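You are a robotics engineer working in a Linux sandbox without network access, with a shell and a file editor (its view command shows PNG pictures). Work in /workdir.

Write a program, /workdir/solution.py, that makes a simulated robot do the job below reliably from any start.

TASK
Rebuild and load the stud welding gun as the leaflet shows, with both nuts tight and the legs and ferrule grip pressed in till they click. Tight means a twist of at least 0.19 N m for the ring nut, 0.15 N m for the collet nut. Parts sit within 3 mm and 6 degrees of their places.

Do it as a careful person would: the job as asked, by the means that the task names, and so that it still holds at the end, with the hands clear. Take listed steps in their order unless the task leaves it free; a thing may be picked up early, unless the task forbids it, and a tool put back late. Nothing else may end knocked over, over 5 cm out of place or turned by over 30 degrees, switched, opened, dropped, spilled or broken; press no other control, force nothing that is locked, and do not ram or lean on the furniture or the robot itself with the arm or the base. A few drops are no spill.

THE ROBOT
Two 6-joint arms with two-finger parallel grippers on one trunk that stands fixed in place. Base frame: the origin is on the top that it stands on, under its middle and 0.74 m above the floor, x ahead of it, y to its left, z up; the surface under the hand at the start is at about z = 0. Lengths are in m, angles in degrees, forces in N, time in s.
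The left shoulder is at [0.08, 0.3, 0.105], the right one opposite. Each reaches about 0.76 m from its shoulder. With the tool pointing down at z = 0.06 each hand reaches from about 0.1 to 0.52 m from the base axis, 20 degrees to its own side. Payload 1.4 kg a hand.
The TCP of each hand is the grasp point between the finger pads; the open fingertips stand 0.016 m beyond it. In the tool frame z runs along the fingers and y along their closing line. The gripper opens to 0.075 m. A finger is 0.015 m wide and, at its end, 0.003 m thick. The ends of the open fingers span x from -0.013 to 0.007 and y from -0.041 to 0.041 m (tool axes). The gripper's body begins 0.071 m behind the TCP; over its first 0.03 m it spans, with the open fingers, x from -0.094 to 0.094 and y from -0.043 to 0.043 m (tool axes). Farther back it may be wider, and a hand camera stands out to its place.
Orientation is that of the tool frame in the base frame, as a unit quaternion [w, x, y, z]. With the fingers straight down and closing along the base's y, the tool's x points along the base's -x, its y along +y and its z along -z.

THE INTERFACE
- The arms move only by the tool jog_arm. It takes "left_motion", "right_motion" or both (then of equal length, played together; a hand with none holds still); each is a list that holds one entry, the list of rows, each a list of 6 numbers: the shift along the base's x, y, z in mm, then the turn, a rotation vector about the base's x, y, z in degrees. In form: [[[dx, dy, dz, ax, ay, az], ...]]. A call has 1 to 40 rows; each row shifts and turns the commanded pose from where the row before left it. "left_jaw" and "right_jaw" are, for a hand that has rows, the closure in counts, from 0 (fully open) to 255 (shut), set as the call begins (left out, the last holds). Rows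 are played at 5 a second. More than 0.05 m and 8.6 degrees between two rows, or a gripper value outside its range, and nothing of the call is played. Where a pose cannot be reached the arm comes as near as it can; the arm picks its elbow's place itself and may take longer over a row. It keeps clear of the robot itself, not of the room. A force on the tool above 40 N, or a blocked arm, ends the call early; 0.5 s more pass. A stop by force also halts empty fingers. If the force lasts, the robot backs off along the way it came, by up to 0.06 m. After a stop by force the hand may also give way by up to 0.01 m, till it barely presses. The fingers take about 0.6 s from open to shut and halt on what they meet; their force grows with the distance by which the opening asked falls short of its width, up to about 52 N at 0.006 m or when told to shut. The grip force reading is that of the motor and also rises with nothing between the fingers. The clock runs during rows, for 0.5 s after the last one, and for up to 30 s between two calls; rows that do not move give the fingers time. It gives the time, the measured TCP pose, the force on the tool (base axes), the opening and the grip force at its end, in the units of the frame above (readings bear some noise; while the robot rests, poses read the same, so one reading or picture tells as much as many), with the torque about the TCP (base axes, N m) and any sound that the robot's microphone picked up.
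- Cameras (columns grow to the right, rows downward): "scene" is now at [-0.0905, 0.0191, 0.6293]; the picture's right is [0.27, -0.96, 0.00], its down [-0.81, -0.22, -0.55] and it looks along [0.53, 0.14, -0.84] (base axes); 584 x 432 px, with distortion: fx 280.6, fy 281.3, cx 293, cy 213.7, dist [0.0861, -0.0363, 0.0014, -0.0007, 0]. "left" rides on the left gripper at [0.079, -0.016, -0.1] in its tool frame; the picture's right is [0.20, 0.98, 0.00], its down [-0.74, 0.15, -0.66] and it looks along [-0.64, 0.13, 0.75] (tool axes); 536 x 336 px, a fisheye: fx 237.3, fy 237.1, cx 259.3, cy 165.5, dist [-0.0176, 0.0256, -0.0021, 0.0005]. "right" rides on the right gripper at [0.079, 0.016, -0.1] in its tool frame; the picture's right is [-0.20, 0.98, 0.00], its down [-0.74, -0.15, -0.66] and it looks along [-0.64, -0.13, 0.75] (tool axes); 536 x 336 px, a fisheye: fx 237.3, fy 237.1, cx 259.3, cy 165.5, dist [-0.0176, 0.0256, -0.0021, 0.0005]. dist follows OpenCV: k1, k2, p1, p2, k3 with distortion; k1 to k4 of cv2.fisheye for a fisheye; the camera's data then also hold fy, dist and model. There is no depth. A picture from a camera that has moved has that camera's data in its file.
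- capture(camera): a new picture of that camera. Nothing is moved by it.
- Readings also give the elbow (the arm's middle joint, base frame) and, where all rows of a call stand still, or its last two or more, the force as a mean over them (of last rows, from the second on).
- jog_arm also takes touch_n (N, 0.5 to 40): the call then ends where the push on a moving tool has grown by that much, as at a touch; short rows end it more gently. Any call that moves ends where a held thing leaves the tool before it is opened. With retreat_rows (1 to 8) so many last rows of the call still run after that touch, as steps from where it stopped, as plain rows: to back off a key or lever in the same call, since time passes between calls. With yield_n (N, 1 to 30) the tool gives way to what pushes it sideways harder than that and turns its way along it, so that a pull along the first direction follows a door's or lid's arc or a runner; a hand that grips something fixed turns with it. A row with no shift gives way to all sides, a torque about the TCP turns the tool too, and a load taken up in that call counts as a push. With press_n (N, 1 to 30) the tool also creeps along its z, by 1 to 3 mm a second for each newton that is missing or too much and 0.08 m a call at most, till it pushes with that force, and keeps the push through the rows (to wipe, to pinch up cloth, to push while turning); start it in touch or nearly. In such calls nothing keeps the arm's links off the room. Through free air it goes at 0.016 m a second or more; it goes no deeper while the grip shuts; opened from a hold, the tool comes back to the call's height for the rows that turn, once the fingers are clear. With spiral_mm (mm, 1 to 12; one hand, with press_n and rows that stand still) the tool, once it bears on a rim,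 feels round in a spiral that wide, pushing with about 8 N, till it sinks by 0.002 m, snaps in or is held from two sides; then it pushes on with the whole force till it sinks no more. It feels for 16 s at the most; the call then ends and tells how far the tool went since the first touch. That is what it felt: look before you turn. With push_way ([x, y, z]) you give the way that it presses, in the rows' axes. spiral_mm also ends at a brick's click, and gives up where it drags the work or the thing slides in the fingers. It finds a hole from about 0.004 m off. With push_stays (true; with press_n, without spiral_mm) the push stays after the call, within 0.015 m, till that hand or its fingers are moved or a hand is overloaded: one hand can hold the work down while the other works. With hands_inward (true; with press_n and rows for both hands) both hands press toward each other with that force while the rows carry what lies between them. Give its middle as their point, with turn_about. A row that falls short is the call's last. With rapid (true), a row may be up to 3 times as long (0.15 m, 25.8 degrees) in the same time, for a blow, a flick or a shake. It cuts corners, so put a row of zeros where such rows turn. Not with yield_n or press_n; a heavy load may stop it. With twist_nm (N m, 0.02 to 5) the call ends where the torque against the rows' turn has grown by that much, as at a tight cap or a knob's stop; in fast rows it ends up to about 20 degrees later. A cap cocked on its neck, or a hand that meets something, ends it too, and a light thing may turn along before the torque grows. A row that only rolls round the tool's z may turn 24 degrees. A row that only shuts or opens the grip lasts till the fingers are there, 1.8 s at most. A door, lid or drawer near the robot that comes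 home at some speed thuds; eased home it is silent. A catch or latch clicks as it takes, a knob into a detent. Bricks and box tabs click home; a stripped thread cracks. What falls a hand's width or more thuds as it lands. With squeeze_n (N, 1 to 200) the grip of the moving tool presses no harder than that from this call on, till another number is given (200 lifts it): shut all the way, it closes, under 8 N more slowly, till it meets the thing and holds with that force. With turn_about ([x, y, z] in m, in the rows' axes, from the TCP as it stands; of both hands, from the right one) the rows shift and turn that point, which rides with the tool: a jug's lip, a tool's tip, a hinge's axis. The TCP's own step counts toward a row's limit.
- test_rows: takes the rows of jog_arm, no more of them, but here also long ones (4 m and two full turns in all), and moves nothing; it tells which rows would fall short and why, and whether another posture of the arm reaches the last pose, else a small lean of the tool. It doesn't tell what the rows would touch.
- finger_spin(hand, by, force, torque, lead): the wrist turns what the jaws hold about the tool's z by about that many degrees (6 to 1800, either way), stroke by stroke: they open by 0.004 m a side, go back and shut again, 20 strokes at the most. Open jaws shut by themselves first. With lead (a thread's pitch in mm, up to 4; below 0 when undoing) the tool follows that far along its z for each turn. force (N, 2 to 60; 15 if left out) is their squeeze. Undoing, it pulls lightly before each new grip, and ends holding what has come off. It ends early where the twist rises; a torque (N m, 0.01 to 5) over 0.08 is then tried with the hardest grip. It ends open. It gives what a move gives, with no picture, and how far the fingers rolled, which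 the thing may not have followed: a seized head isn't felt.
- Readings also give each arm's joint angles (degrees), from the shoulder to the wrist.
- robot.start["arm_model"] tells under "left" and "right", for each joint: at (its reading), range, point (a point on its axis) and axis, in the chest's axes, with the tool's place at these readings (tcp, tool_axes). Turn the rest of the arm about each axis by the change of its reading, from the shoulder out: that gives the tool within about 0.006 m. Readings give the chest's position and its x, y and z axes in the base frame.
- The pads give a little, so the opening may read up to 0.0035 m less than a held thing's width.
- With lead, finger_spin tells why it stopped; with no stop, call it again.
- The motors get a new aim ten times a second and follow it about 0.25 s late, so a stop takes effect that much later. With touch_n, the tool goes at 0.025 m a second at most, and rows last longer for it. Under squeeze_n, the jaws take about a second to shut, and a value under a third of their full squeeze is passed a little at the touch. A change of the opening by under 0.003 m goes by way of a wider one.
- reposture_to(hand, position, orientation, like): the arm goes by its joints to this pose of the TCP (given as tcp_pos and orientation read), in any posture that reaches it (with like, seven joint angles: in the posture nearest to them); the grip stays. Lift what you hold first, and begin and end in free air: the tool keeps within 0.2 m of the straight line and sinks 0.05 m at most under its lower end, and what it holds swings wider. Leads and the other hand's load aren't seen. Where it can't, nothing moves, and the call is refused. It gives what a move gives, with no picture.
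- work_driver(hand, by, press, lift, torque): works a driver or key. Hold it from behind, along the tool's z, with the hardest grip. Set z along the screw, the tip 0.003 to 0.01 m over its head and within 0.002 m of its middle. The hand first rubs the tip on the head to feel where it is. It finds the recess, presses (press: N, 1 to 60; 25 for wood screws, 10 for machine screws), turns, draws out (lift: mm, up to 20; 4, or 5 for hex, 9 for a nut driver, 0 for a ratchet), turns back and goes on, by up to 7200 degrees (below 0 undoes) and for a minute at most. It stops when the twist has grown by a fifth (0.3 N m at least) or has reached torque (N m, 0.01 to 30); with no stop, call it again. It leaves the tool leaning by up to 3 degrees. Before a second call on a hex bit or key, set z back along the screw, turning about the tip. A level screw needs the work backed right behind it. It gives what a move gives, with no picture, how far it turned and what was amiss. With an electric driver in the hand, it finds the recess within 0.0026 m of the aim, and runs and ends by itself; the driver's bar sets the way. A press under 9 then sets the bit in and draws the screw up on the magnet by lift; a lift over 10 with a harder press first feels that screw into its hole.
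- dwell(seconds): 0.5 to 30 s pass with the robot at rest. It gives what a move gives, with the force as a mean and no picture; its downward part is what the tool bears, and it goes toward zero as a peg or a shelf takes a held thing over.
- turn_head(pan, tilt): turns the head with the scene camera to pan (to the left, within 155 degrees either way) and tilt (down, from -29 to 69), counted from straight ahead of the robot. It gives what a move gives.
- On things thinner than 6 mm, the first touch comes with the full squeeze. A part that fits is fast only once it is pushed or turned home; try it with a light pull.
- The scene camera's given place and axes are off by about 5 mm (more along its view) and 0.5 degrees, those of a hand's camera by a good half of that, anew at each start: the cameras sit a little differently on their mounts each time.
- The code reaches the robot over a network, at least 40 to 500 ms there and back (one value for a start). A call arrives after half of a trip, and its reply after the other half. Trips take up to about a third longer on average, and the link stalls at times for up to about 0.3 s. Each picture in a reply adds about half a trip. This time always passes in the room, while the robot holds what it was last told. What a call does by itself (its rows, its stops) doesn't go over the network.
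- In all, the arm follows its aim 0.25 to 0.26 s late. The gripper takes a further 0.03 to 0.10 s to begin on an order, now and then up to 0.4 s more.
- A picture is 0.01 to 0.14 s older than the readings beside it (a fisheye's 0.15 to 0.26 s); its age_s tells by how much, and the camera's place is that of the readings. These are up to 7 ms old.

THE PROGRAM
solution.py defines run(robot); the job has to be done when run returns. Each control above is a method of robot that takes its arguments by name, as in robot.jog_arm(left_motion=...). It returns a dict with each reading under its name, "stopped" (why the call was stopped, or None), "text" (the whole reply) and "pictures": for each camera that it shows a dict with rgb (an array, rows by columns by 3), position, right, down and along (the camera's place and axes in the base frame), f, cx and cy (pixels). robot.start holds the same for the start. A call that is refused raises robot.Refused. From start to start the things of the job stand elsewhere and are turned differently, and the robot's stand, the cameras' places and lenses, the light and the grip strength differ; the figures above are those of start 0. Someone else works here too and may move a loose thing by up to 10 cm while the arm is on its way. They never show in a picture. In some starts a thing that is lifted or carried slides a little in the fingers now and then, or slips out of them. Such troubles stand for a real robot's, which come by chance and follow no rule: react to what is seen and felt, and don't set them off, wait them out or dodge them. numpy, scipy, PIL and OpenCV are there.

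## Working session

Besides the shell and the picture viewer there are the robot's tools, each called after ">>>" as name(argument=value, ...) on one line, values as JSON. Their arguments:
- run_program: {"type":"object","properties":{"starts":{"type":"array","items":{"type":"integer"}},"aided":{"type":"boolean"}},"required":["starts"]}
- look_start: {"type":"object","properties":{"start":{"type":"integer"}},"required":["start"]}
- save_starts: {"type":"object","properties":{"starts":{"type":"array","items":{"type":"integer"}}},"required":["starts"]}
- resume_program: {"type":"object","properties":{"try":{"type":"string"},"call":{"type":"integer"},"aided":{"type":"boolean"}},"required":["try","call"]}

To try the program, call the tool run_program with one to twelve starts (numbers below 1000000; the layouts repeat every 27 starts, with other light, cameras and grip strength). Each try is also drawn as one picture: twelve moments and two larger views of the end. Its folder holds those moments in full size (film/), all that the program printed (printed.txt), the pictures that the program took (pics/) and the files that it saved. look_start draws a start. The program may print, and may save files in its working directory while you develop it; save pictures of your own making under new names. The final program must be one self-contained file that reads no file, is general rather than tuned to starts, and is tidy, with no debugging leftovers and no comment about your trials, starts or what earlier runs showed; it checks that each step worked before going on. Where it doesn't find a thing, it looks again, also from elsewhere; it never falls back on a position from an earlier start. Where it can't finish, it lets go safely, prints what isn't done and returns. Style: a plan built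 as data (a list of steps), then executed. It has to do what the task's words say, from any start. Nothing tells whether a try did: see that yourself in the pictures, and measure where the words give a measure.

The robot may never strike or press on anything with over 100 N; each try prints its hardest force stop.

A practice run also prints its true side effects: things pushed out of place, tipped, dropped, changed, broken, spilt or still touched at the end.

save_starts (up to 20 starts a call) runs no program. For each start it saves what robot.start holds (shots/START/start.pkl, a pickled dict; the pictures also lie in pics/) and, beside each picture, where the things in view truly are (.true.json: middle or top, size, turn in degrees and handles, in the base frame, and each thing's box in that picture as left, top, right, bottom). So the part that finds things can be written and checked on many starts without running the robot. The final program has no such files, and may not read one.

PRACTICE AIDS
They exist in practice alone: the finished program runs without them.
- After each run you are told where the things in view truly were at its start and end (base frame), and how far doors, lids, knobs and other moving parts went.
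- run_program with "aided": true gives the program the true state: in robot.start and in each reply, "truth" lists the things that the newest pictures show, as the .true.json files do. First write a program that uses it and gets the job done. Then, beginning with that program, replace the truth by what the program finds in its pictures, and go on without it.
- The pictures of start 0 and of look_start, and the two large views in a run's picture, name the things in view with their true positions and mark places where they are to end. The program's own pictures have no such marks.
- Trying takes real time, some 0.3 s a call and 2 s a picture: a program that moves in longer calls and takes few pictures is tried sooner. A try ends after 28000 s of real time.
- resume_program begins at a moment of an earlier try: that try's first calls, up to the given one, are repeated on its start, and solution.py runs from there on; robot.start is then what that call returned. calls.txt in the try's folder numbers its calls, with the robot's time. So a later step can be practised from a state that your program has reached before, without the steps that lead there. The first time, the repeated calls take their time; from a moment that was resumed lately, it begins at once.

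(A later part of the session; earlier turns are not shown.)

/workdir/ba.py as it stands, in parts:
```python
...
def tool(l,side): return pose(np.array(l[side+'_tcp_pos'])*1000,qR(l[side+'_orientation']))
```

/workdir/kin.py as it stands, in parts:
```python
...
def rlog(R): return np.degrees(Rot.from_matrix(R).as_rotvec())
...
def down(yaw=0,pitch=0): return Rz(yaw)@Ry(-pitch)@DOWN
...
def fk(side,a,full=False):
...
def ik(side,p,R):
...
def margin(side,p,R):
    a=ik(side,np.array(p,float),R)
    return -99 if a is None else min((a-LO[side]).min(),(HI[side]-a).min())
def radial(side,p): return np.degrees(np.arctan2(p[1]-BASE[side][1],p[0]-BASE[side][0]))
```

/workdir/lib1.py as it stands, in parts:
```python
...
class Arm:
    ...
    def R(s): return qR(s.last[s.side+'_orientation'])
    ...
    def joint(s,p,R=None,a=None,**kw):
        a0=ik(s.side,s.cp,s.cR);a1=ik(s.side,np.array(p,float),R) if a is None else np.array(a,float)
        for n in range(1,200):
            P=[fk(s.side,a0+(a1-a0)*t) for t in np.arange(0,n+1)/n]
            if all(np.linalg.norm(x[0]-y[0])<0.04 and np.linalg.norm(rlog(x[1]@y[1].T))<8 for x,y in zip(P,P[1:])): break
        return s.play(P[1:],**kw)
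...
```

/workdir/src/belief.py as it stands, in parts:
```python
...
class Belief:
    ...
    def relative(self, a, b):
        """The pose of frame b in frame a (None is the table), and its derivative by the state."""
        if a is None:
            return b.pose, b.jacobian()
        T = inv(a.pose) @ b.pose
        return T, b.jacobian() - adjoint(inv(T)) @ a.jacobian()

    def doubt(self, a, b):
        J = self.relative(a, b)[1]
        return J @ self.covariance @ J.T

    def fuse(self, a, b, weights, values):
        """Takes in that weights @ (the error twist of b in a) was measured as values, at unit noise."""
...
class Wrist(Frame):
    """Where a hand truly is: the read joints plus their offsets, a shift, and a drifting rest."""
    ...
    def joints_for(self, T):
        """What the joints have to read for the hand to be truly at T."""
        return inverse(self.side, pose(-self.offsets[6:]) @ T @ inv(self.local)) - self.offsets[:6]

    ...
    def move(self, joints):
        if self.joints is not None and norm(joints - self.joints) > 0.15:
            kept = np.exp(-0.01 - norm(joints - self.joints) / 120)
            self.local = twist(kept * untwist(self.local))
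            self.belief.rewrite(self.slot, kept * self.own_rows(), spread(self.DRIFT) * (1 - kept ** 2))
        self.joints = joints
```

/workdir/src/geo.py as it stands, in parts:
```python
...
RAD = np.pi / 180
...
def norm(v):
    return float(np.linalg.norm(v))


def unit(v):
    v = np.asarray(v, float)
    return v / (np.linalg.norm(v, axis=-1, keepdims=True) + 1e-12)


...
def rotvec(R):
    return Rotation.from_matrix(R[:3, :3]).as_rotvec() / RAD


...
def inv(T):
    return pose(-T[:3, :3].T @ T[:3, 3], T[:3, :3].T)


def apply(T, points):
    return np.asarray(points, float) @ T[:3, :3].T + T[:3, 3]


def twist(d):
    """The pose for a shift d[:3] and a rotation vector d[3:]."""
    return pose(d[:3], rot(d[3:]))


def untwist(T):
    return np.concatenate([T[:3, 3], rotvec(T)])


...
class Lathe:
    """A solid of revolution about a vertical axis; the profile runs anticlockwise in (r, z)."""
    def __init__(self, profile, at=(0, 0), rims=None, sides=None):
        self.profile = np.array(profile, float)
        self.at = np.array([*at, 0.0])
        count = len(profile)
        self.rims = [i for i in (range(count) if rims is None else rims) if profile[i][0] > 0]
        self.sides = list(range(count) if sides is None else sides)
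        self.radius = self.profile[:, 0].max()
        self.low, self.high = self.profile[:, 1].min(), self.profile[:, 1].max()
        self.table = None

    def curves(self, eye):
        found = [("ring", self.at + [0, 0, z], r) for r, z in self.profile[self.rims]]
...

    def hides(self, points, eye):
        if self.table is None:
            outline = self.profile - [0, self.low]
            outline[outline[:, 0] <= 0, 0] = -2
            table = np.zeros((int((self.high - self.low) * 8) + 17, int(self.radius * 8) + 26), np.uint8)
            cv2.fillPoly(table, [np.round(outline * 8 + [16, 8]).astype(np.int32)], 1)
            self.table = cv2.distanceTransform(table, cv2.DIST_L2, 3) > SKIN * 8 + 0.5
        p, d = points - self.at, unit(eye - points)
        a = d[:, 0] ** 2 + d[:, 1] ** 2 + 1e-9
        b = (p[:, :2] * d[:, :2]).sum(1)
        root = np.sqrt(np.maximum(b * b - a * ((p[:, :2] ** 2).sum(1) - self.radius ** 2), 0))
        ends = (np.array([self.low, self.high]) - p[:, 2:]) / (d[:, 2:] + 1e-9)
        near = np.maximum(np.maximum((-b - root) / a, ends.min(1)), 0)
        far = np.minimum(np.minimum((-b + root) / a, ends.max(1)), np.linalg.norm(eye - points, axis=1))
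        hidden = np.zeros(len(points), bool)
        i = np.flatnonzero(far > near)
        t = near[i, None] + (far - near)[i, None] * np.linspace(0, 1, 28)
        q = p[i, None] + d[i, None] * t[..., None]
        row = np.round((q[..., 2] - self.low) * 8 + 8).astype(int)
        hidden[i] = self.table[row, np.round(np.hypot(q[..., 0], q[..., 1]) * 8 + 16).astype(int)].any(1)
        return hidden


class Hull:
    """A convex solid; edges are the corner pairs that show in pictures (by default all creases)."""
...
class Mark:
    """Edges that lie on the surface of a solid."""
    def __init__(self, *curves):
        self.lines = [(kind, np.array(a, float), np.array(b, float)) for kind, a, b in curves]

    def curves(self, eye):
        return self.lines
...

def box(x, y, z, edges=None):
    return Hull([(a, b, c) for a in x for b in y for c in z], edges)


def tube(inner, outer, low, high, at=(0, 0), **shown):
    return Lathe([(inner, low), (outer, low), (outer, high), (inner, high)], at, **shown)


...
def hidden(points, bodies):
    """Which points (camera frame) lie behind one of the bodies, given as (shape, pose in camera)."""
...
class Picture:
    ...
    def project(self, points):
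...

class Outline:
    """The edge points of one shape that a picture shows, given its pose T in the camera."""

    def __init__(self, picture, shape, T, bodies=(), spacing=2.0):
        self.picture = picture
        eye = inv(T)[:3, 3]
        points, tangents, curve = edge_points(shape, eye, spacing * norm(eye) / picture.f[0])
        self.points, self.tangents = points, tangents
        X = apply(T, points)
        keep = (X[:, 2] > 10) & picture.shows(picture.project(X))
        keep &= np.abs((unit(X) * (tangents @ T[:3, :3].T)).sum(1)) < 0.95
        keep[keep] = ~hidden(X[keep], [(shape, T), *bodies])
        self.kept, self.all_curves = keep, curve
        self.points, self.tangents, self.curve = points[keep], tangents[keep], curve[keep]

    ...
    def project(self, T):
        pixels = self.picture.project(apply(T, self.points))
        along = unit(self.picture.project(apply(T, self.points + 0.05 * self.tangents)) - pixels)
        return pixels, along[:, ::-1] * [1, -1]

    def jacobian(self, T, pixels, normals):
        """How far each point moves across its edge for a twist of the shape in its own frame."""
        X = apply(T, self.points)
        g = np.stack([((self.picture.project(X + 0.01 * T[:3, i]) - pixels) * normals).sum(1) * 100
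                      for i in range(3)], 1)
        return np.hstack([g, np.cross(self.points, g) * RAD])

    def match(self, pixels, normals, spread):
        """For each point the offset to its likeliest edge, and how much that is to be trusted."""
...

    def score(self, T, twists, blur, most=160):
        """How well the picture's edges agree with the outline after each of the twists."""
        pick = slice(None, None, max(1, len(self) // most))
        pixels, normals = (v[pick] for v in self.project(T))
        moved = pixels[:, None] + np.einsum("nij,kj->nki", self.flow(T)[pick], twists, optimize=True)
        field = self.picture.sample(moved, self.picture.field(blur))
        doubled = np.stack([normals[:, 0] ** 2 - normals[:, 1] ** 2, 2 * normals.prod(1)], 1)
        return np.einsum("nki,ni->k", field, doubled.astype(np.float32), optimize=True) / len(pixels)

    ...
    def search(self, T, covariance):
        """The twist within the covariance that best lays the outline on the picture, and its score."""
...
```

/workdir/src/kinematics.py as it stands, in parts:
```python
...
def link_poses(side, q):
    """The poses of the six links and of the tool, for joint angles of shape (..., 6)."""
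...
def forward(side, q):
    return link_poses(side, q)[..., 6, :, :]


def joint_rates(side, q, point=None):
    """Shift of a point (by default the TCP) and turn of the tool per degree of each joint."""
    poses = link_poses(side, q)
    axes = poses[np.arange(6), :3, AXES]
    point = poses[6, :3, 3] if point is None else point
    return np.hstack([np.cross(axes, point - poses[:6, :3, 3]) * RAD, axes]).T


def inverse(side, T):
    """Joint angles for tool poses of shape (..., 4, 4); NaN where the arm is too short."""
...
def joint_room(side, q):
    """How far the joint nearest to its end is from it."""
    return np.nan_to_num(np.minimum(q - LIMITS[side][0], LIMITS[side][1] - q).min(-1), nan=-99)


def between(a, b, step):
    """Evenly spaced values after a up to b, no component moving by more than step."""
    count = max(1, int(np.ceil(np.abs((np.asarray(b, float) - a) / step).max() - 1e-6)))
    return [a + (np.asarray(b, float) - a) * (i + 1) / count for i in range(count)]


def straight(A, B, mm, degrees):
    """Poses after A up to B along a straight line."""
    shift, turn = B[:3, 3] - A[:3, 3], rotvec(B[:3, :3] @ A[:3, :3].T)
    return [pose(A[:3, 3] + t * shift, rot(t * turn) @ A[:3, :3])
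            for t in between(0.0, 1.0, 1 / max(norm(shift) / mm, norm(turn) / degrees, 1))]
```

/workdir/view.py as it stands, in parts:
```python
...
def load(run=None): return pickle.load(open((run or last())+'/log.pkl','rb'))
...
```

View /workdir/tmp/b.png

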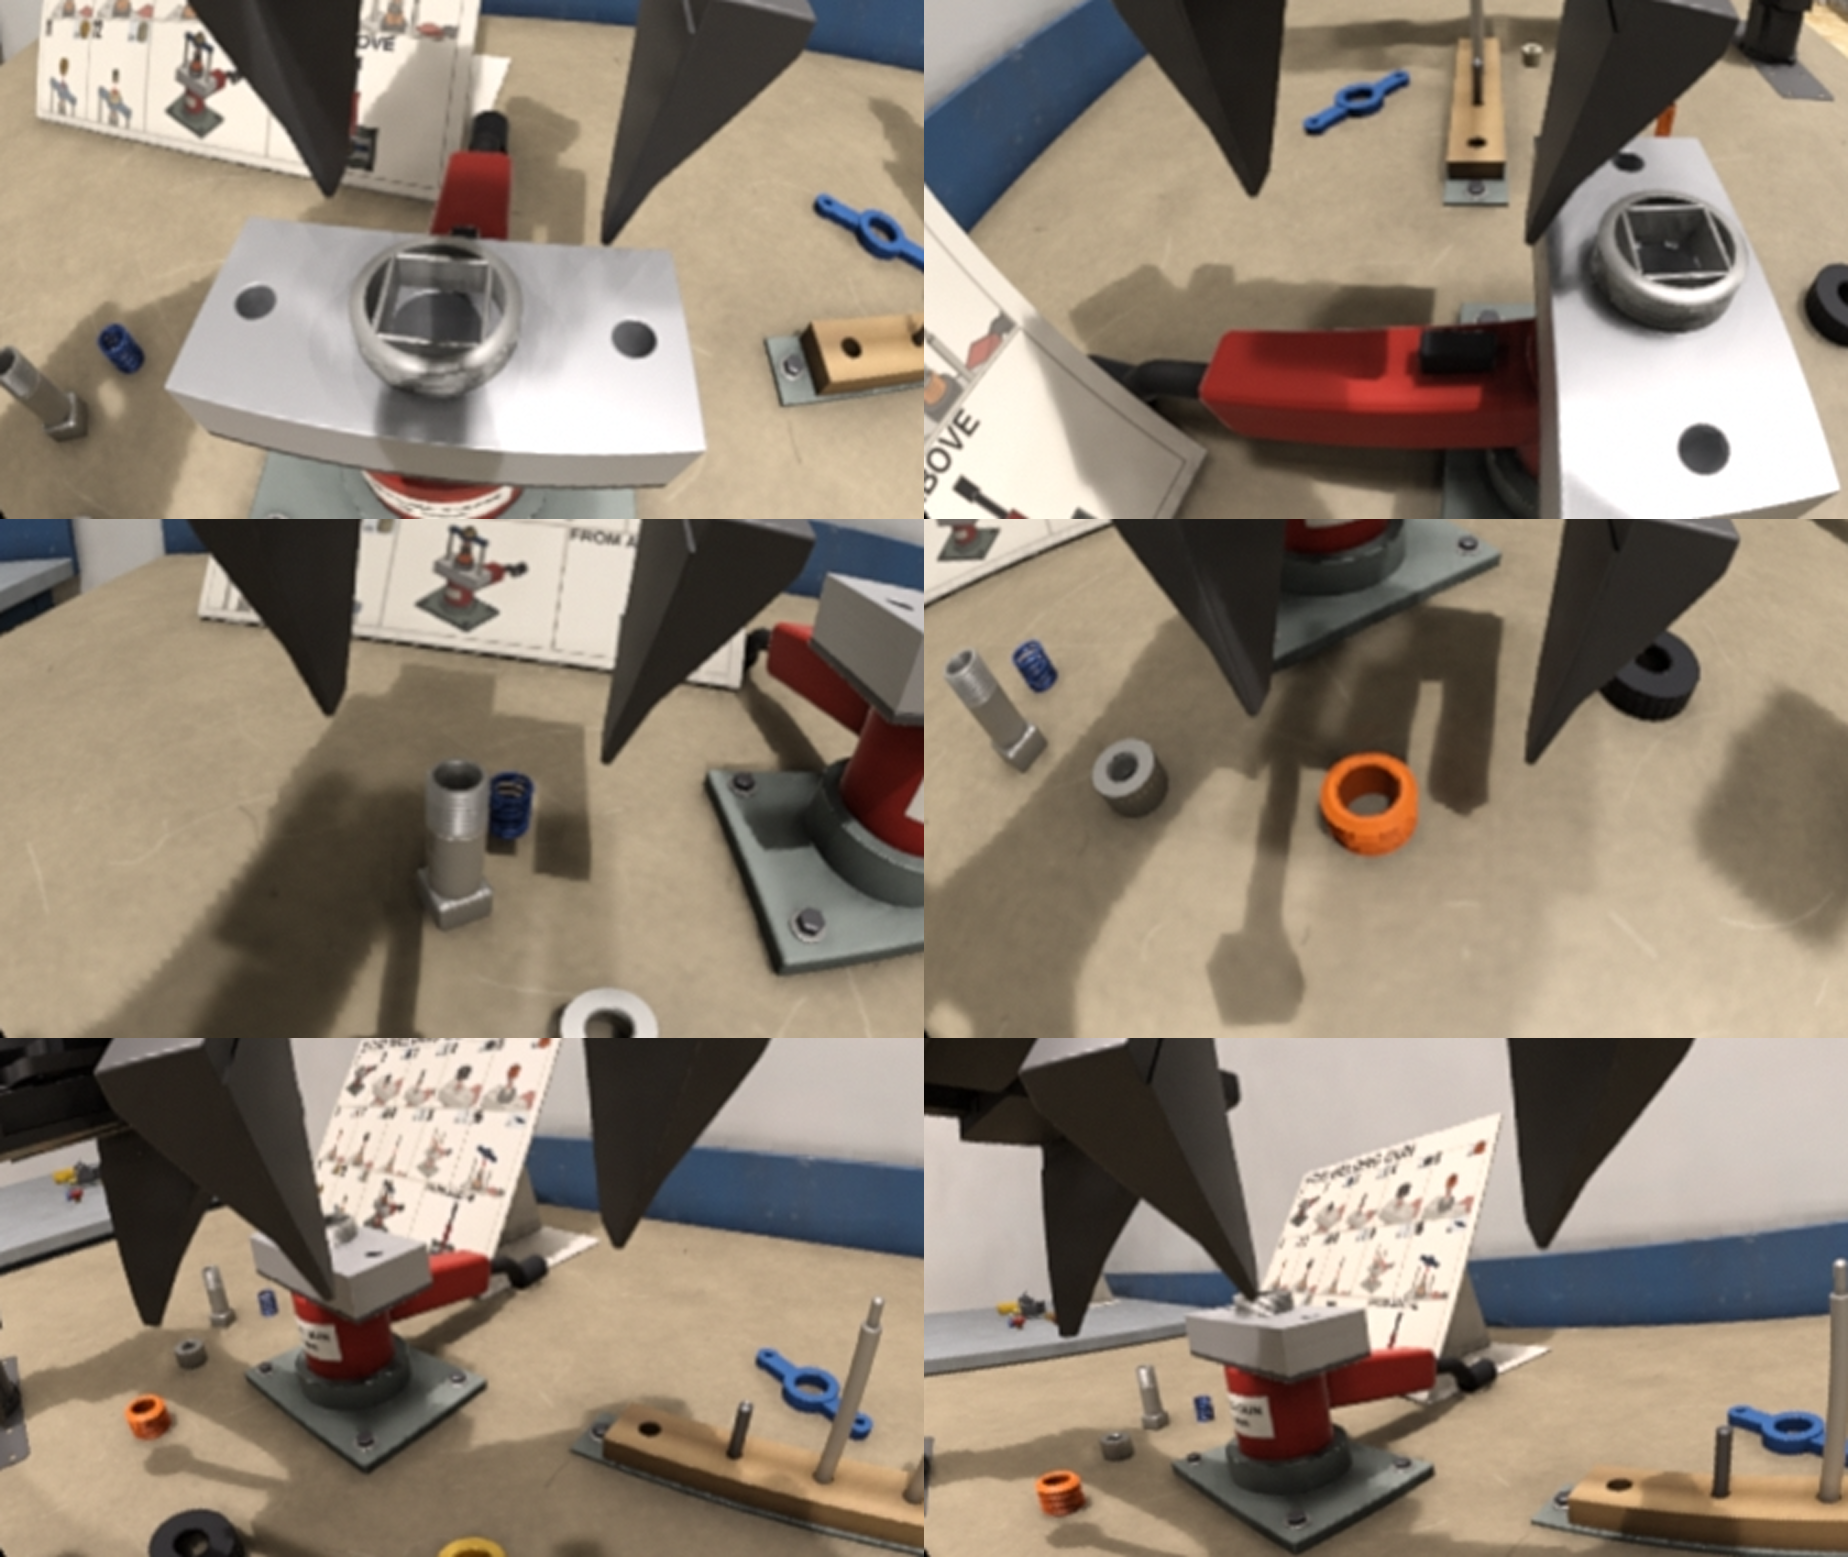

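```bash
cd /workdir && python3 - <<'E'
s=open('src/geo.py').read()
s=s.replace('''    def hides(self, points, eye):
        if self.table is None:''','''    def distance(self, points):
        out = np.hypot(points[:, 0] - self.at[0], points[:, 1] - self.at[1]) - self.radius
        off = np.maximum(self.low - points[:, 2], points[:, 2] - self.high)
        return np.hypot(out.clip(0), off.clip(0)) + np.minimum(np.maximum(out, off), 0)

    def hides(self, points, eye):
        if self.table is None:''')
s=s.replace('''        self.table = None

    def curves''','''        self.corners = self.at + [(x, y, z) for x in (-self.radius, self.radius)
                                  for y in (-self.radius, self.radius) for z in (self.low, self.high)]
        self.table = None

    def curves''')
s=s.replace('''    def hides(self, points, eye):
        height = points''','''    def distance(self, points):
        return (points @ self.planes[:, :3].T + self.planes[:, 3]).max(1)

    def hides(self, points, eye):
        height = points''')
s=s.replace('''        self.lines = [(kind, np.array(a, float), np.array(b, float)) for kind, a, b in curves]
''','''        self.lines = [(kind, np.array(a, float), np.array(b, float)) for kind, a, b in curves]
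        self.corners = np.zeros((0, 3))
''')
s=s.replace('''    def hides(self, points, eye):
        return np.zeros(len(points), bool)''','''    def distance(self, points):
        return np.full(len(points), np.inf)

    def hides(self, points, eye):
        return np.zeros(len(points), bool)''')
open('src/geo.py','w').write(s)
E
cat > src/things.py <<'E'
from dataclasses import dataclass

from belief import *

# ---------------------------------------------------------------- the things of the job

BLOCK_TOP, BOSS_TOP, LEG_SPAN = 113.7, 124.9, 46.0
BORE = [(11.1 * x, 11.1 * y, BOSS_TOP) for x, y in ((1, 1), (-1, 1), (-1, -1), (1, -1))]

GUN = [box((-29, 29), (-60, 60), (89, BLOCK_TOP)),
       tube(0, 18.5, BLOCK_TOP, BOSS_TOP),
       Mark(*[("ring", (0, y, BLOCK_TOP), 5.2) for y in (-LEG_SPAN, LEG_SPAN)],
            *[("line", BORE[i], BORE[i - 1]) for i in range(4)]),
       box((-54.8, 54.8), (-75, 75), (0, 7.9)),
       tube(0, 39.3, 7.9, 28.1),
       tube(0, 30.75, 28.1, 89, rims=[1]),
       *[tube(0, 5.7, 7.9, 11.5, (x, y), rims=[2], sides=[]) for x in (-41, 41) for y in (-61, 61)],
       Hull([(x, y, z) for y in (-15, 15) for x, z in ((20, 46.5), (20, 75.8), (137, 26.6), (137, 57.2))],
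            [(0, 2), (1, 3), (2, 3), (4, 6), (5, 7), (6, 7), (3, 7), (2, 6)]),
       box((30, 66), (-8, 8), (66, 84), []),
       Hull([(x, y, z) for y in (-13, 13) for x, z in ((137, 30), (137, 54), (180, 0), (218, 0), (218, 30))], [])]

RACK = [box((-18, 18), (-120, 70), (3.3, 18.6)),
        box((-18, 18), (-139, 89), (0, 3.3), [(1, 3), (5, 7), (1, 5), (3, 7)]),
        Mark(("ring", (0, 50, 18.6), 6))]

LEAFLET = [Hull([(x, y, z) for x in (-210.5, 210.5) for y, z in ((-95, 4), (55, 264.7), (-92, 0), (97, 0), (59, 262))],
                [(0, 5), (1, 6), (0, 1), (5, 6)])]

BACK_WALL = [box((0, 300), (-2000, 2000), (-800, 1500), [])]
MAST = [tube(0, 62, 0, 12), tube(0, 45, 12, 50), tube(0, 25, 50, 700)]
ARM_FOOT = [box((-38, 38), (-102, 102), (0, 5))]

SPRING = [tube(7.2, 8.6, 0.5, 20.3, rims=[1, 2, 3])]
PISTON = [box((-9.6, 9.6), (-9.6, 9.6), (0, 12.4)),
          Lathe([(0, 12.4), (8.85, 12.4), (8.85, 40.5), (8.85, 57.2), (6.55, 57.2), (6.55, 30), (0, 30)],
                rims=[1, 2, 3, 4])]
RING_NUT = [tube(9.65, 23.55, 0, 14.9, rims=[1, 2, 3])]
BELLOWS = [Lathe([(9.6, 0), (12.3, 0), (15.3, 1.5), (15.3, 17.2), (12.3, 19.1), (9.6, 19.1)], rims=[0, 2, 3, 5])]
COLLET = [tube(4.0, 5.7, 0, 36.2)]
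COLLET_NUT = [tube(6.3, 13.2, 0, 15.1, rims=[1, 2, 3])]
STUD = [tube(0, 3.6, 0, 47.6)]
LEG = [Lathe([(0, 0), (4.9, 0), (4.9, 103.1), (2.95, 103.1), (2.95, 115.4), (0, 115.4)], rims=[1, 2, 4])]
FOOT_PLATE = [tube(12.2, 19.9, 0, 9.3),
              *[tube(3.5, 8.9, 0, 7.5, (x, 0)) for x in (-LEG_SPAN, LEG_SPAN)],
              *[box(x, (-7.5, 7.5), (0, 7.3), [(0, 4), (1, 5), (2, 6), (3, 7)]) for x in ((-41, -17), (17, 41))]]
GRIP = [Lathe([(5.6, 0), (11.75, 0), (11.75, 10.5), (15.2, 10.5), (15.2, 18.7), (9, 18.7), (9, 10.2), (5.6, 10.2)],
              rims=[0, 1, 3, 4, 5, 7])]
FERRULE = [tube(4.4, 8.45, 0, 14.8)]


def finger_shape(sign, width, carrier):
    def corners(*points):
        return [(x, sign * (y + width / 2), z) for x, y, z in points]

    middle = (7.5, 0, -12.6), (7.5, 6.5, -12.6), (-16.5, 0, 1.9), (-16.5, 6.5, 1.9)
    heel = (-42.8, 0, -38.1), (-42.8, 12.5, -38.1)
    solids = [Hull(corners((7.5, 0, 15.6), (7.5, 1.5, 15.6), (-4.5, 0, 15.6), (-4.5, 1.5, 15.6), *middle),
                   [(1, 5), (2, 6), (0, 2)]),
              Hull(corners(*middle, (11.7, 0, -51.6), (11.7, 20.9, -57.9), *heel), [(1, 5), (2, 6)]),
              Hull(corners((11.7, 3, -57.9), (11.7, 20.9, -57.9), (11.7, 4, -64), (11.7, 20.9, -64), *heel,
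                           (-60, 0, -64.6), (-60, 20.9, -64.6), (-20, 3, -64.6), (-20, 20.9, -64.6)),
                   [(1, 3)] if carrier else [(1, 3), (2, 3), (3, 9)])]
    if carrier:
        solids.append(Hull(corners(*[(x, y, z) for x in (-25, 11.7) for y in (-32, 20.9) for z in (-68.6, -65.3)]),
                           [(5, 7), (6, 7), (2, 6)]))
    return solids


def hand_shape(side, width):
    sign = 1 if side == "left" else -1
    return [*finger_shape(sign, width, True), *finger_shape(-sign, width, False),
            box((-94, 8), (-43, 43), (-130, -69), [])]


# Balls (x, y, z, radius) that enclose each link, in the link's frame.
LINK_BALLS = ([(0, 0, -75, 42), (0, 0, -35, 42), (20, 0, 0, 52)],
              [(0, 0, 60, 42), (0, 0, 110, 38), (0, 0, 160, 40), (0, 0, 210, 48), (0, 0, 264, 60)],
              [(15, 0, 55, 56), (75, 0, 60, 46), (130, 0, 60, 38), (185, 0, 60, 38), (245, 0, 60, 50)],
              [(10, 0, -35, 44), (40, 0, -72, 42)],
              [(0, 0, 0, 38)],
              [(0, 0, -38, 35)])


def hand_balls(side, width):
    """Balls that enclose the gripper's body, its camera and then its fingers, in the tool frame."""
    y = -16 if side == "left" else 16
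    balls = [(x, side_y, -92, 29) for x in (-72, -44, -14) for side_y in (-21, 21)]
    balls += [(22, y, -125, 16), (50, y, -120, 14), (81, y, -106, 22)]
    for z, count in ((-57, 3), (-41, 3), (-27, 4), (-15, 4), (-5, 4), (3, 4), (9, 4), (14.2, 4)):
        half = 0.75 + 0.135 * (15.6 - z)
        for x in np.linspace(-4.5 - 0.72 * (15.6 - z) + half, 7.5 - 0.1 * min(z + 12, 0) - half, count):
            balls += [(x, sign * (width / 2 + half), z, half * 1.15 + 0.3) for sign in (-1, 1)]
    return np.array(balls)
E
cat > solution.py <<'E'
import sys
sys.path.insert(0,'/workdir');sys.path.insert(0,'/workdir/src')
from lib1 import *
import kinematics as K
def run(robot):
    L=Arm(robot,'left');R=Arm(robot,'right')
    q=dict(quiet=True);rng=np.random.default_rng(0)
    R.joint([0.36,-0.3,0.22],down(0,25),**q)
    R.joint([0.2,-0.6,0.14],down(-65,0),**q)
    L.joint([0.36,0.3,0.22],down(0,25),**q)
    out=[]
    while len(out)<500:
        kind=len(out)%5
        if kind<3:
            b=rng.uniform(-60,40);r=rng.uniform(100,260);p=np.array([60+r*np.cos(np.radians(b)),300+r*np.sin(np.radians(b)),rng.uniform(15,260) if kind else 20])
        elif kind==3:
            p=np.array([rng.uniform(-20,200),rng.uniform(-150,180),rng.uniform(15,200)]);b=radial('left',p/1000)
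        else:
            p=np.array([rng.uniform(60,300),rng.uniform(-320,-100),rng.uniform(15,200)]);b=radial('left',p/1000)
        Rr=down(b+rng.uniform(-70,70)*(kind!=4),rng.uniform(-10,40))
        if margin('left',p/1000,Rr)<2: continue
        a0=ik('left',L.cp,L.cR);a1=ik('left',p/1000,Rr)
        P=[fk('left',a0+(a1-a0)*t) for t in np.linspace(0,1,4)]
        rows=[[*map(float,(y[0]-x[0])*1000),*map(float,rlog(y[1]@x[1].T))] for x,y in zip(P,P[1:])]
        r=robot.test_rows(left_motion=[rows]);out.append((a1,r['text']))
    pickle.dump((out,ik('right',R.cp,R.cR)),open('self.pkl','wb'))
    for a,t in out[:6]: print(a,t[:300])
E
```

```text
(no output)
```

>>> run_program(starts=[0], aided=true)

```text
start 0: the program ran to its end; ended at 42 s after 503 calls; force stops 0; side effects: none; picture: runs/010_start0/film.png
truly, at the start (base frame, m): plunge spring middle [0.274, 0.303, 0.011], turned -62.0 degrees; gun piston middle [0.202, 0.465, 0.029], turned -114.0 degrees; dust bellows middle [0.445, 0.298, 0.011], turned -103.0 degrees; stud collet middle [0.171, 0.168, 0.019], turned 14.0 degrees; long weld stud middle [0.33, -0.095, 0.029], turned -90.0 degrees; foot plate middle [0.358, 0.032, 0.006], turned 22.0 degrees; ceramic ferrule middle [0.177, -0.135, 0.008], turned -148.0 degrees; ring nut middle [0.316, 0.484, 0.008], turned -40.0 degrees; collet nut middle [0.417, 0.228, 0.008], turned -96.0 degrees; gun leg middle [0.33, -0.145, 0.063], turned -90.0 degrees; gun leg middle [0.33, -0.195, 0.063], turned -90.0 degrees; ferrule grip middle [0.41, -0.078, 0.01], turned -79.0 degrees; leaflet middle [0.587, 0.433, 0.133], turned -87.0 degrees
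truly, at the end (base frame, m): plunge spring middle [0.274, 0.303, 0.011], turned -62.0 degrees; gun piston middle [0.202, 0.465, 0.029], turned -114.0 degrees; dust bellows middle [0.445, 0.298, 0.011], turned -103.0 degrees; stud collet middle [0.171, 0.168, 0.019], turned 14.0 degrees; long weld stud middle [0.33, -0.095, 0.029], turned -90.0 degrees; foot plate middle [0.358, 0.032, 0.006], turned 22.0 degrees; ceramic ferrule middle [0.177, -0.135, 0.008], turned -148.0 degrees; ring nut middle [0.316, 0.484, 0.008], turned -40.0 degrees; collet nut middle [0.417, 0.228, 0.008], turned -96.0 degrees; gun leg middle [0.33, -0.145, 0.063], turned -90.0 degrees; gun leg middle [0.33, -0.195, 0.063], turned -90.0 degrees; ferrule grip middle [0.41, -0.078, 0.01], turned -79.0 degrees; leaflet middle [0.587, 0.433, 0.133], turned -87.0 degrees; feeder bowl middle [0.303, -0.989, 0.027], turned -110.0 degrees
[-16.2594 -11.4367  51.8347 -33.806    6.3939 -43.9396] every row is in reach
[ 20.4273 -10.2892  14.3776 -18.621    9.2655  31.8453] every row is in reach
[ 44.2173   9.6255  32.0015 -35.1724  -5.2621  39.0297] every row is in reach
[-89.5574  29.2235  -2.2803 -47.3684   9.2982  23.4548] left hand would fall short: row 3 (row 3: the arm would meet the robot's body; short by 0.01 m and 1.0 degrees; another posture of the arm reaches the last pose)
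[-71.5728  36.1017 -23.2106 -38.9655   0.       0.    ] every row is in reach
[ -6.2153 -57.3186  72.1053 -49.2185  -1.8289  -2.6655] left hand would fall short: row 3 (row 3: the arm would meet the robot's body; short by 0.096 m and 4.0 degrees; no clear posture reaches the last pose from here)
```

```bash
cd /workdir && cat > tmp/selfc.py <<'E'
from things import *
import pickle,re,collections
np.set_printoptions(precision=0,suppress=True,linewidth=170)
out,qr=pickle.load(open('runs/010_start0/self.pkl','rb'))
def balls(side,q):
    P=link_poses(side,q);B=[np.array(b,float) for b in LINK_BALLS]+[hand_balls(side,75)]
    return [np.c_[apply(P[i],b[:,:3]),b[:,3]] for i,b in enumerate(B)]
def gap(a,b): return (np.linalg.norm(a[:,None,:3]-b[:,:3],axis=2)-a[:,None,3]-b[:,3]).min()
O=np.concatenate(balls('right',qr));rows=[]
print(collections.Counter(re.sub(r'[-\d.]+','',t.split(';')[0]) for a,t in out))
for i,(a,t) in enumerate(out):
    B=balls('left',a);H=np.concatenate(B[3:]);own=np.concatenate(B[:2]);A=np.concatenate(B[1:])
    mast=min((s.distance(A[:,:3])-A[:,3]).min() for s in MAST)
    rows.append((i%5,'every' in t,gap(B[6][:6],own),gap(B[6][6:9],own),gap(B[6][9:],own),mast,gap(A,O),gap(B[6][6:9],B[2]),*forward('left',a)[:3,3]))
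R=np.array(rows);R=R[np.array(['body' in t or 'every' in t or 'other arm' in t for a,t in out])]
for name,c,oth in (('own',[2,3,4],[5,6]),('mast',[5],[2,3,4,6]),('other',[6],[2,3,4,5])):
    m=R[:,oth].min(1)>45;g=R[m][:,c].min(1);ok=R[m,1]>0
    print(name,'bad, largest gaps',np.sort(g[~ok])[::-1][:25],'\n  ok, smallest gaps',np.sort(g[ok])[:25])
bad=R[R[:,1]==0];print(bad[np.argsort(-bad[:,2:7].min(1))[:15]])
E
./py tmp/selfc.py
```

```text
Counter({'every row is in reach': 415, "left hand would fall short: row  (row : the arm would meet the robot's body": 81, 'left hand would fall short: row  (row : the arm would meet the other arm': 4})
own bad, largest gaps [ 35.  34.  21.  15.  -7.  -8.  -9. -10. -10. -12. -12. -12. -13. -13. -13. -15. -16. -16. -17. -17. -17. -18. -18. -19. -19.] 
  ok, smallest gaps [-14. -11. -10.  -7.  -5.  -4.  -3.   0.   1.   1.   2.   3.   4.   4.   5.   6.   6.   7.   7.   7.   8.   8.   9.   9.  10.]
mast bad, largest gaps [ 25.  -2.  -8. -13. -20. -20. -25. -27. -30. -33. -33. -36. -37. -38. -39. -40. -43. -44. -44. -51. -52. -56. -59. -59.] 
  ok, smallest gaps [-60. -45. -40. -31. -28. -27. -18. -16. -12. -10.  -7.  -4.  -2.  -1.  -0.  -0.   1.   4.   4.   4.   8.   8.   9.   9.   9.]
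other bad, largest gaps [] 
  ok, smallest gaps [ 37.  50.  53.  55.  66.  71.  81.  81.  85.  88.  91.  94.  98.  99. 104. 104. 104. 106. 110. 110. 114. 115. 117. 119. 119.]
[[   3.    0.   38.   54.   35.   46.  327.   73.   60.  140.   20.]
 [   0.    0.   45.   34.   59.  144.  486.   77.  240.  370.   20.]
 [   4.    0.  181.  106.  210.   25.   46.   68.  120. -120.   16.]
 [   4.    0.  280.  250.  328.   30.   21.   68.  130. -220.   23.]
 [   3.    0.   32.   42.   21.   61.  339.   72.   59.  154.   41.]
 [   4.    0.  291.  264.  340.   19.   18.   68.  106. -223.   19.]
 [   0.    0.   16.   15.   36.  161.  451.   76.  214.  265.   20.]
 [   4.    0.  184.  111.  214.   24.   14.   68.  131. -194.   41.]
 [   4.    0.  217.  155.  252.   11.   38.   68.   95. -195.   74.]
 [   3.    0.   79.   42.   69.    9.  307.   72.    7.  108.   57.]
 [   4.    0.  206.  140.  240.   11.    4.   68.  102. -230.   60.]
 [   3.    0.  246.  222.  281.   -2.   66.   71.   73. -141.   38.]
 [   3.    0.  128.   43.  133.   -5.  251.   68.   75.   60.   44.]
 [   4.    0.  282.  252.  330.   32.   -7.   68.  150. -268.   16.]
 [   0.    0.   20.   -7.   46.  136.  409.   72.  171.  168.   20.]]
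```

```bash
cd /workdir && cat > src/arm.py <<'E'
from things import *

# ---------------------------------------------------------------- moving the arms


class Trouble(Exception):
    """A step did not work out; it may be tried again."""


def read_pose(reply, side):
    w, x, y, z = reply[side + "_orientation"]
    return pose(np.array(reply[side + "_tcp_pos"]) * 1000, Rotation.from_quat([x, y, z, w]).as_matrix())


def read_joints(reply, side):
    """The joint angles, sharpened with the more finely read position of the TCP."""
    a, sign = reply[side + "_joint angles"], 1 if side == "right" else -1
    q = np.array([sign * a[0], a[1], a[3] - 90, a[4] - 90, sign * (90 - a[5]), -sign * a[6]])
    J = joint_rates(side, q)[:3]
    miss = read_pose(reply, side)[:3, 3] - forward(side, q)[:3, 3]
    return q + J.T @ np.linalg.solve(J @ J.T + 2 * np.eye(3), miss)


class Arm:
    """One arm with soft, sticky joints: its aim has to lead it by the joints' friction."""

    STIFFNESS = np.array([80.0, 80, 80, 10, 10, 10]) * 1000 * RAD ** 2
    FULL_WIDTH = 75.0

    def __init__(self, rig, side, wrist):
        self.rig, self.side, self.wrist = rig, side, wrist
        self.command = read_pose(rig.reply, side)
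        self.friction = np.array([0.34, 0.58, 0.58, 0.38, 0.3, 0.4])
        self.bias = np.zeros(6)
        self.load = None
        self.read(rig.reply)

    def read(self, reply):
        self.joints = read_joints(reply, self.side)
        self.width = reply[self.side + "_width"] * 1000
        self.wrist.move(self.joints)

    @property
    def pose(self):
        return self.wrist.pose

    @property
    def aim(self):
        return inverse(self.side, self.command)

    @property
    def strain(self):
        """How far each joint is pushed back from its aim."""
        return self.aim - self.joints - self.bias

    def give(self, force, torque=(0, 0, 0), point=None):
        """The lead of the joints that makes the hand exert this force (N) and torque (N m)."""
        point = None if point is None else point - self.wrist.offsets[6:]
        rates = joint_rates(self.side, self.joints + self.wrist.offsets[:6], point)
        return rates.T @ np.concatenate([force, np.multiply(torque, 1000 * RAD)]) / self.STIFFNESS

    def play(self, aims, width=None, rest=1, **options):
        """Sends the joint aims as rows; tells whether all were played."""
        goals = [self.command]
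        for aim in aims:
            goals += straight(goals[-1], forward(self.side, aim.clip(*LIMITS[self.side] + [[0.7], [-0.7]])), 45, 8)
        goals = goals[1:] + goals[-1:] * rest
        if width is not None:
            options[self.side + "_jaw"] = round(255 * float(np.clip(1 - width / self.FULL_WIDTH, 0, 1)))
        while goals:
            batch, goals = goals[:40], goals[40:]
            rows = [[*map(float, b[:3, 3] - a[:3, 3]), *map(float, rotvec(b[:3, :3] @ a[:3, :3].T))]
                    for a, b in zip([self.command] + batch, batch)]
            reply = self.rig.call("jog_arm", **{self.side + "_motion": [rows]}, **options)
            self.command = batch[-1]
            if reply["stopped"] or any("out of reach" in key for key in reply):
                self.command = read_pose(reply, self.side)
                return False
        return True

    def follow(self, path, push=0, free=True, **options):
        """Goes through joint angles, leading each joint the way that it is about to turn."""
        start, path = self.joints, np.array(path)
        steps = np.diff(np.vstack([start, path]), axis=0)
        ways = np.sign(steps) * np.minimum(np.abs(steps) * len(path) / 0.12, 1) ** 2
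        done = self.play(path + ways * self.friction + self.bias + push, **options)
        if done and free:
            miss = (path[-1] - self.joints).clip(-0.6, 0.6) * (np.abs(ways[-1]) == 1)
            self.bias += 0.4 * miss
            self.friction = (self.friction + 0.15 * miss * ways[-1]).clip(0.15, 1.2)
        return done

    def joints_along(self, poses):
        path = self.wrist.joints_for(np.array(poses))
        if joint_room(self.side, path).min() < 0:
            raise Trouble(f"the {self.side} arm cannot reach that far")
        return path

    def glide(self, goal, mm=10.0, degrees=4.0, **options):
        """Goes straight to a true pose of the tool, so far per row."""
        return self.follow(self.joints_along(straight(self.pose, goal, mm, degrees)), **options)

    def settle(self, goal, tolerance=0.5, point=(0, 0, 0), tries=4):
        """Brings a point of the tool to where the goal has it; the wrist makes the finest steps."""
        for _ in range(tries):
            miss = apply(goal, point) - apply(self.pose, point)
            askew = norm(rotvec(inv(self.pose) @ goal))
            if norm(miss * [1, 1, 0.5]) < tolerance and askew < 0.6 + tolerance:
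                return True
            step = self.joints_along([goal])[0] - self.joints
            level = joint_rates(self.side, self.joints, apply(forward(self.side, self.joints), point))[:2]
            still = np.abs(step) < [0.25, 0.15, 0.15, 0, 0, 0.4]
            wrist = level[:, 3:5]
            step[3:5] += wrist.T @ np.linalg.solve(wrist @ wrist.T + 0.5 * np.eye(2), level @ (step * still))
            self.follow(between(self.joints, self.joints + step * ~still, 1.5))
        return False

    def relax(self, **options):
        """Takes all strain off the joints, where they are."""
        return self.play([self.joints + self.bias], **options)

    def open_to(self, width):
        self.play([], width=width, rest=2, squeeze_n=200)

    def grip(self, force):
        self.play([], width=0, rest=3, squeeze_n=force)


class Rig:
    """The robot: passes calls on, and keeps the arms' readings and what was heard."""

    def __init__(self, robot, belief):
        self.robot, self.reply, self.heard = robot, robot.start, []
        self.arms = {side: Arm(self, side, Wrist(belief, side)) for side in SIDES}

    def call(self, control, **arguments):
        try:
            self.reply = getattr(self.robot, control)(**arguments)
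        except self.robot.Refused as refusal:
            raise Trouble(f"{control} was refused: {refusal}") from refusal
        for arm in self.arms.values():
            arm.read(self.reply)
        self.heard += [str(value) for key, value in self.reply.items() if "sound" in key]
        return self.reply

    def picture(self, camera):
        return Picture(self.robot.capture(camera=camera)["pictures"][camera])
E
cat > src/sight.py <<'E'
from arm import *

# ---------------------------------------------------------------- measuring in pictures

FIXED = [1e-3] * 6


def upright(mm, degrees=0.0):
    """The doubt about something that is known to stand on the table."""
    return [mm, mm, 0.15, 0.1, 0.1, max(degrees, 1e-3)]


class Body(Frame):
    """A rigid thing with a known shape; it counts only once it has been found."""

    def __init__(self, belief, name, shape, T=None):
        super().__init__(belief, np.eye(4) if T is None else T, FIXED)
        self.name, self.shape, self.found = name, shape, T is not None
        corners = np.concatenate([solid.corners for solid in shape])
        self.low, self.high = corners.min(0), corners.max(0)
        self.middle, self.radius = (self.low + self.high) / 2, norm(self.high - self.low) / 2

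    def put(self, T, sigma, parent=None):
        super().put(T, sigma, parent)
        self.found = True

    def distance(self, points):
        local = apply(inv(self.pose), points)
        gaps = np.linalg.norm(np.maximum(np.maximum(self.low - local, local - self.high), 0), axis=1)
        near = np.flatnonzero(gaps < 90)
        gaps[near] = np.min([solid.distance(local[near]) for solid in self.shape], axis=0)
        return gaps


class View:
    """One picture, and the measuring of bodies by their edges in it."""

    def __init__(self, world, name, picture):
        self.world, self.name, self.picture = world, name, picture
        self.camera = world.cameras[name]
        self.hands = {side: hand_shape(side, arm.width) for side, arm in world.arms.items()}
        self.balls = np.concatenate([np.concatenate(arm_balls(arm.wrist, arm.joints)[:6])
                                     for side, arm in world.arms.items() if side != name])

    def in_front(self, body=None):
        """All shapes that may hide the body, with their poses in the camera."""
        back = inv(self.camera.pose)
        others = [other for other in self.world.bodies if other.found and other is not body]
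        if body is not None:
            middle = apply(back @ body.pose, body.middle)
            ray, reach = unit(middle), norm(middle) + body.radius

            def crosses(other):
                centre = apply(back @ other.pose, other.middle)
                return norm(centre - ray * np.clip(centre @ ray, 0, reach)) < other.radius + body.radius

            others = filter(crosses, others)
        return ([(other.shape, back @ other.pose) for other in others]
                + [(shape, back @ self.world.arms[side].pose) for side, shape in self.hands.items()]
                + [([Balls(self.balls)], back)])

    def fit(self, shape, predicted, doubt, covers):
        """The pose near the predicted one that lays the shape on the picture's edges."""
        outline = Outline(self.picture, shape, predicted, covers)
        if len(outline) < 12:
            return None
        T, flow = predicted, outline.flow(predicted)
        if np.einsum("nij,jk,nik->", flow, doubt, flow) / len(outline) > 1:
            T = predicted @ twist(outline.search(predicted, doubt)[0])
        for i, blur in enumerate((1.5, 1.2, 1.0, 0.8, 0.8)):
            if i % 2 == 0 and T is not predicted:
                outline = Outline(self.picture, shape, T, covers)
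                if len(outline) < 12:
                    return None
            weights, values, trust = outline.equations(T, blur)
            values = values + weights @ untwist(inv(predicted) @ T)
            error = doubt @ weights.T @ np.linalg.solve(weights @ doubt @ weights.T + np.eye(6), values)
            T = predicted @ twist(error)
        return Fit(T, weights, values, trust, outline)

    def find(self, body, extra=0):
        T = self.world.belief.relative(self.camera, body)[0]
        return self.fit(body.shape, T, self.world.belief.doubt(self.camera, body) + extra, self.in_front(body))

    def measure(self, body, least=0.42):
        """Sharpens the belief with the body's edges; tells whether it was seen where expected."""
        fit = self.find(body) if body.found else None
        if fit is None or fit.trust < least:
            return False
        self.world.belief.fuse(self.camera, body, fit.weights, fit.values)
        return True

    def measure_fingers(self):
        belief, wrist = self.world.belief, self.camera.parent
        fit = self.fit(self.hands[self.name], inv(self.camera.local), belief.doubt(self.camera, wrist), [])
        if fit is not None and fit.trust > 0.3:
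            belief.fuse(self.camera, wrist, fit.weights, fit.values)


@dataclass
class Fit:
    pose: np.ndarray
    weights: np.ndarray
    values: np.ndarray
    trust: float
    outline: Outline


def arm_balls(wrist, q, tool_balls=None):
    """For each link, and for the tool, its balls in the base frame at joint angles (..., 6)."""
    poses = link_poses(wrist.side, q + wrist.offsets[:6])
    groups = []
    for i, balls in enumerate([*LINK_BALLS, *([] if tool_balls is None else [tool_balls])]):
        balls, T = np.asarray(balls, float), poses[..., i, :, :]
        centres = balls[:, :3] @ np.swapaxes(T[..., :3, :3], -1, -2) + T[..., None, :3, 3] + wrist.offsets[6:]
        groups.append(np.concatenate([centres, np.broadcast_to(balls[:, 3:], centres.shape[:-1] + (1,))], -1))
    return groups
E
python3 - <<'E'
s=open('/workdir/src/geo.py').read()
s=s.replace('''def box(x, y, z, edges=None):''','''class Balls:
    """Balls (x, y, z, radius) that stand for something in the way."""

    def __init__(self, balls):
        self.balls = balls

    def hides(self, points, eye):
        rays, centres = unit(points - eye), self.balls[:, :3] - eye
        along = (rays @ centres.T).clip(0, np.linalg.norm(points - eye, axis=1)[:, None])
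        return ((centres ** 2).sum(1) - 2 * along * (rays @ centres.T) + along ** 2 < self.balls[:, 3] ** 2).any(1)


def box(x, y, z, edges=None):''')
s=s.replace('''    def score(self, T, twists, blur, most=160):''','''    def equations(self, T, blur):
        """Six equations of unit noise for the twist that lays the outline on the edges, and the mean trust."""
        pixels, normals = self.project(T)
        offsets, trust = self.match(pixels, normals, blur)
        rows = np.column_stack([self.jacobian(T, pixels, normals), offsets])
        weight = trust / (0.75 * blur) ** 2
        member = (self.curve == np.unique(self.curve)[:, None]) * weight
        shared = member @ rows
        normal = rows.T @ (rows * weight[:, None]) - shared.T @ (shared / (member.sum(1) + EDGE_BIAS ** -2)[:, None])
        power, axes = np.linalg.eigh(normal[:6, :6])
        root = np.sqrt(power.clip(1e-9))
        return (axes * root).T, axes.T @ normal[:6, 6] / root, float(trust.mean())

    def score(self, T, twists, blur, most=160):''')
s=s.replace('''class Outline:''','''EDGE_BIAS = 0.3


class Outline:''')
s=s.replace('''        keep[keep] = ~hidden(X[keep], [(shape, T), *bodies])
        self.kept, self.all_curves = keep, curve''','''        keep[keep] = ~hidden(X[keep], [(shape, T), *bodies])
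        self.kept, self.all_curves = keep, curve''')
open('/workdir/src/geo.py','w').write(s)
E
cat > src/space.py <<'E'
from sight import *

# ---------------------------------------------------------------- keeping clear


def ball_gaps(a, b):
    """The smallest gap between the balls a (n, i, 4) and b (n or 1, j, 4)."""
    squares = ((a[..., :3] ** 2).sum(-1)[:, :, None] + (b[..., :3] ** 2).sum(-1)[:, None]
               - 2 * a[..., :3] @ np.swapaxes(b[..., :3], 1, 2))
    return (np.sqrt(squares.clip(0)) - a[:, :, None, 3] - b[:, None, :, 3]).min((1, 2))


def load_balls(body, T):
    """Balls that enclose a body held at T in the tool."""
    size = body.high - body.low
    axis = int(size.argmax())
    radius = np.sort(size)[1] / 2
    steps = np.linspace(radius * 0.6, size[axis] - radius * 0.6, int(size[axis] / radius)) - size[axis] / 2
    centres = body.middle + steps[:, None] * np.eye(3)[axis]
    return np.column_stack([apply(T, centres), np.full(len(steps), radius * 1.1)])


class Space:
    """The room that one arm has, with its fingers open so wide and a load in them."""

    BULK = 9
    KEEP_OUT = box((-48, 48), (-106, 106), (0, 55))

    def __init__(self, world, arm, width, load=None, ignore=(), alone=False):
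        self.arm = arm
        self.tool = hand_balls(arm.side, width)
        if load is not None:
            self.tool = np.vstack([self.tool, load_balls(*load)])
        self.bodies = [body for body in world.bodies
                       if body.found and body not in ignore and not isinstance(body.parent, Wrist)]
        other = world.other(arm)
        groups = arm_balls(other.wrist, other.joints, hand_balls(other.side, other.width))
        self.other = np.concatenate(groups[:1] if alone else [*groups[:6], groups[6][:25]])[None]
        self.tips = None if alone else np.append(other.pose[:3, 3], 25 + other.width / 2)[None, None]

    def gaps(self, q):
        """For joint angles (n, 6): the gap of the fingers and load, that of all else, and the lowest height."""
        groups = arm_balls(self.arm.wrist, np.nan_to_num(q), self.tool)
        balls = np.concatenate(groups[1:], 1)
        flat = balls.reshape(-1, 4)
        near = (np.min([body.distance(flat[:, :3]) for body in self.bodies], 0) - flat[:, 3]).reshape(len(q), -1)
        fine = slice(balls.shape[1] - len(self.tool) + self.BULK, None)
        hand = np.concatenate(groups[3:], 1)
        heights = hand[..., 2] - hand[..., 3]
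        bulk = hand[:, :hand.shape[1] - len(self.tool) + self.BULK]
        feet = np.min([self.KEEP_OUT.distance(bulk[..., :3].reshape(-1, 3) - SHOULDER[side] * [1, 1, 0])
                       for side in SIDES], 0).reshape(len(q), -1) - bulk[..., 3]
        rest = [near[:, :fine.start].min(1), heights[:, :bulk.shape[1]].min(1), feet.min(1) + 10,
                ball_gaps(hand, np.concatenate(groups[:2], 1)) + 8, ball_gaps(balls, self.other) - 15,
                joint_room(self.arm.side, q) * 8]
        if self.tips is not None:
            rest.append(ball_gaps(balls, self.tips) - 10)
        return near[:, fine].min(1), np.min(rest, 0), heights.min(1)

    def room(self, q, floor=45):
        """The gap on the way: that to anything, or to what may stand unseen on the table."""
        fine, rest, lowest = self.gaps(q)
        return np.minimum(np.minimum(fine, rest), lowest - floor)

    def path(self, goal, wanted):
        """Joint angles that lead from where the arm is to the goal, or None."""
        ends = np.array([self.arm.joints, goal])
        scale = np.array([1.0, 1, 1, 0.6, 0.45, 0.25])
        spare = self.room(ends) - 2

        def free(a, b):
            q = np.array(between(a, b, 1.6 / scale))
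            away = np.linalg.norm((q[:, None] - ends) * scale, axis=2)
            needed = np.minimum(wanted, (spare + 0.7 * away).min(1))
            return all((self.room(q[i]) >= needed[i]).all() for i in (slice(len(q) // 2 % 5, None, 5), slice(None)))

        def grow(tree, target):
            nodes, parents = tree
            i = int(np.linalg.norm((np.array(nodes) - target) * scale, axis=1).argmin())
            for q in between(nodes[i], target, 14 / scale):
                if not free(nodes[i], q):
                    return None
                nodes.append(q)
                parents.append(i)
                i = len(nodes) - 1
            return i

        def branch(tree, i):
            return [tree[0][i]] + (branch(tree, tree[1][i]) if i else [])

        if free(*ends):
            return list(ends)
        rng = np.random.default_rng(1)
        trees = ([ends[0]], [0]), ([ends[1]], [0])
        for turn in range(600):
            a, b = trees[turn % 2], trees[1 - turn % 2]
            share = rng.uniform()
            target = share * ends[0] + (1 - share) * ends[1] + rng.normal(size=6) * (10 + turn / 15) * [1, 1, 1, 1, .5, .5]
            size = len(a[0])
            grow(a, target.clip(*LIMITS[self.arm.side]))
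            met = grow(b, a[0][-1]) if len(a[0]) > size else None
            if met is not None:
                way = branch(a, len(a[0]) - 1)[::-1] + branch(b, met)[1:]
                return self.shortened(way[::-1] if turn % 2 else way, free)
        return None

    @staticmethod
    def shortened(way, free):
        short = [0]
        while short[-1] < len(way) - 1:
            short.append(next(j for j in range(len(way) - 1, short[-1], -1)
                              if j == short[-1] + 1 or free(way[short[-1]], way[j])))
        return [way[i] for i in short]


def paced(side, corners):
    """Rows of joint angles along a path's legs, slower where each leg begins and ends."""
    rows = []
    for a, b in zip(corners, corners[1:]):
        poses = forward(side, np.linspace(a, b, 9))
        length = np.linalg.norm(np.diff(poses[:, :3, 3], axis=0), axis=1).sum()
        turn = sum(norm(rotvec(inv(A) @ B)) for A, B in zip(poses, poses[1:]))
        t = np.array(between(0.0, 1.0, 1 / max(length / 26, turn / 5.5, np.abs(b - a).max() / 6, 2)))
        rows += list(a + (b - a) * (t - 0.11 * np.sin(2 * np.pi * t))[:, None])
    return rows
E
```

```text
(no output)
```

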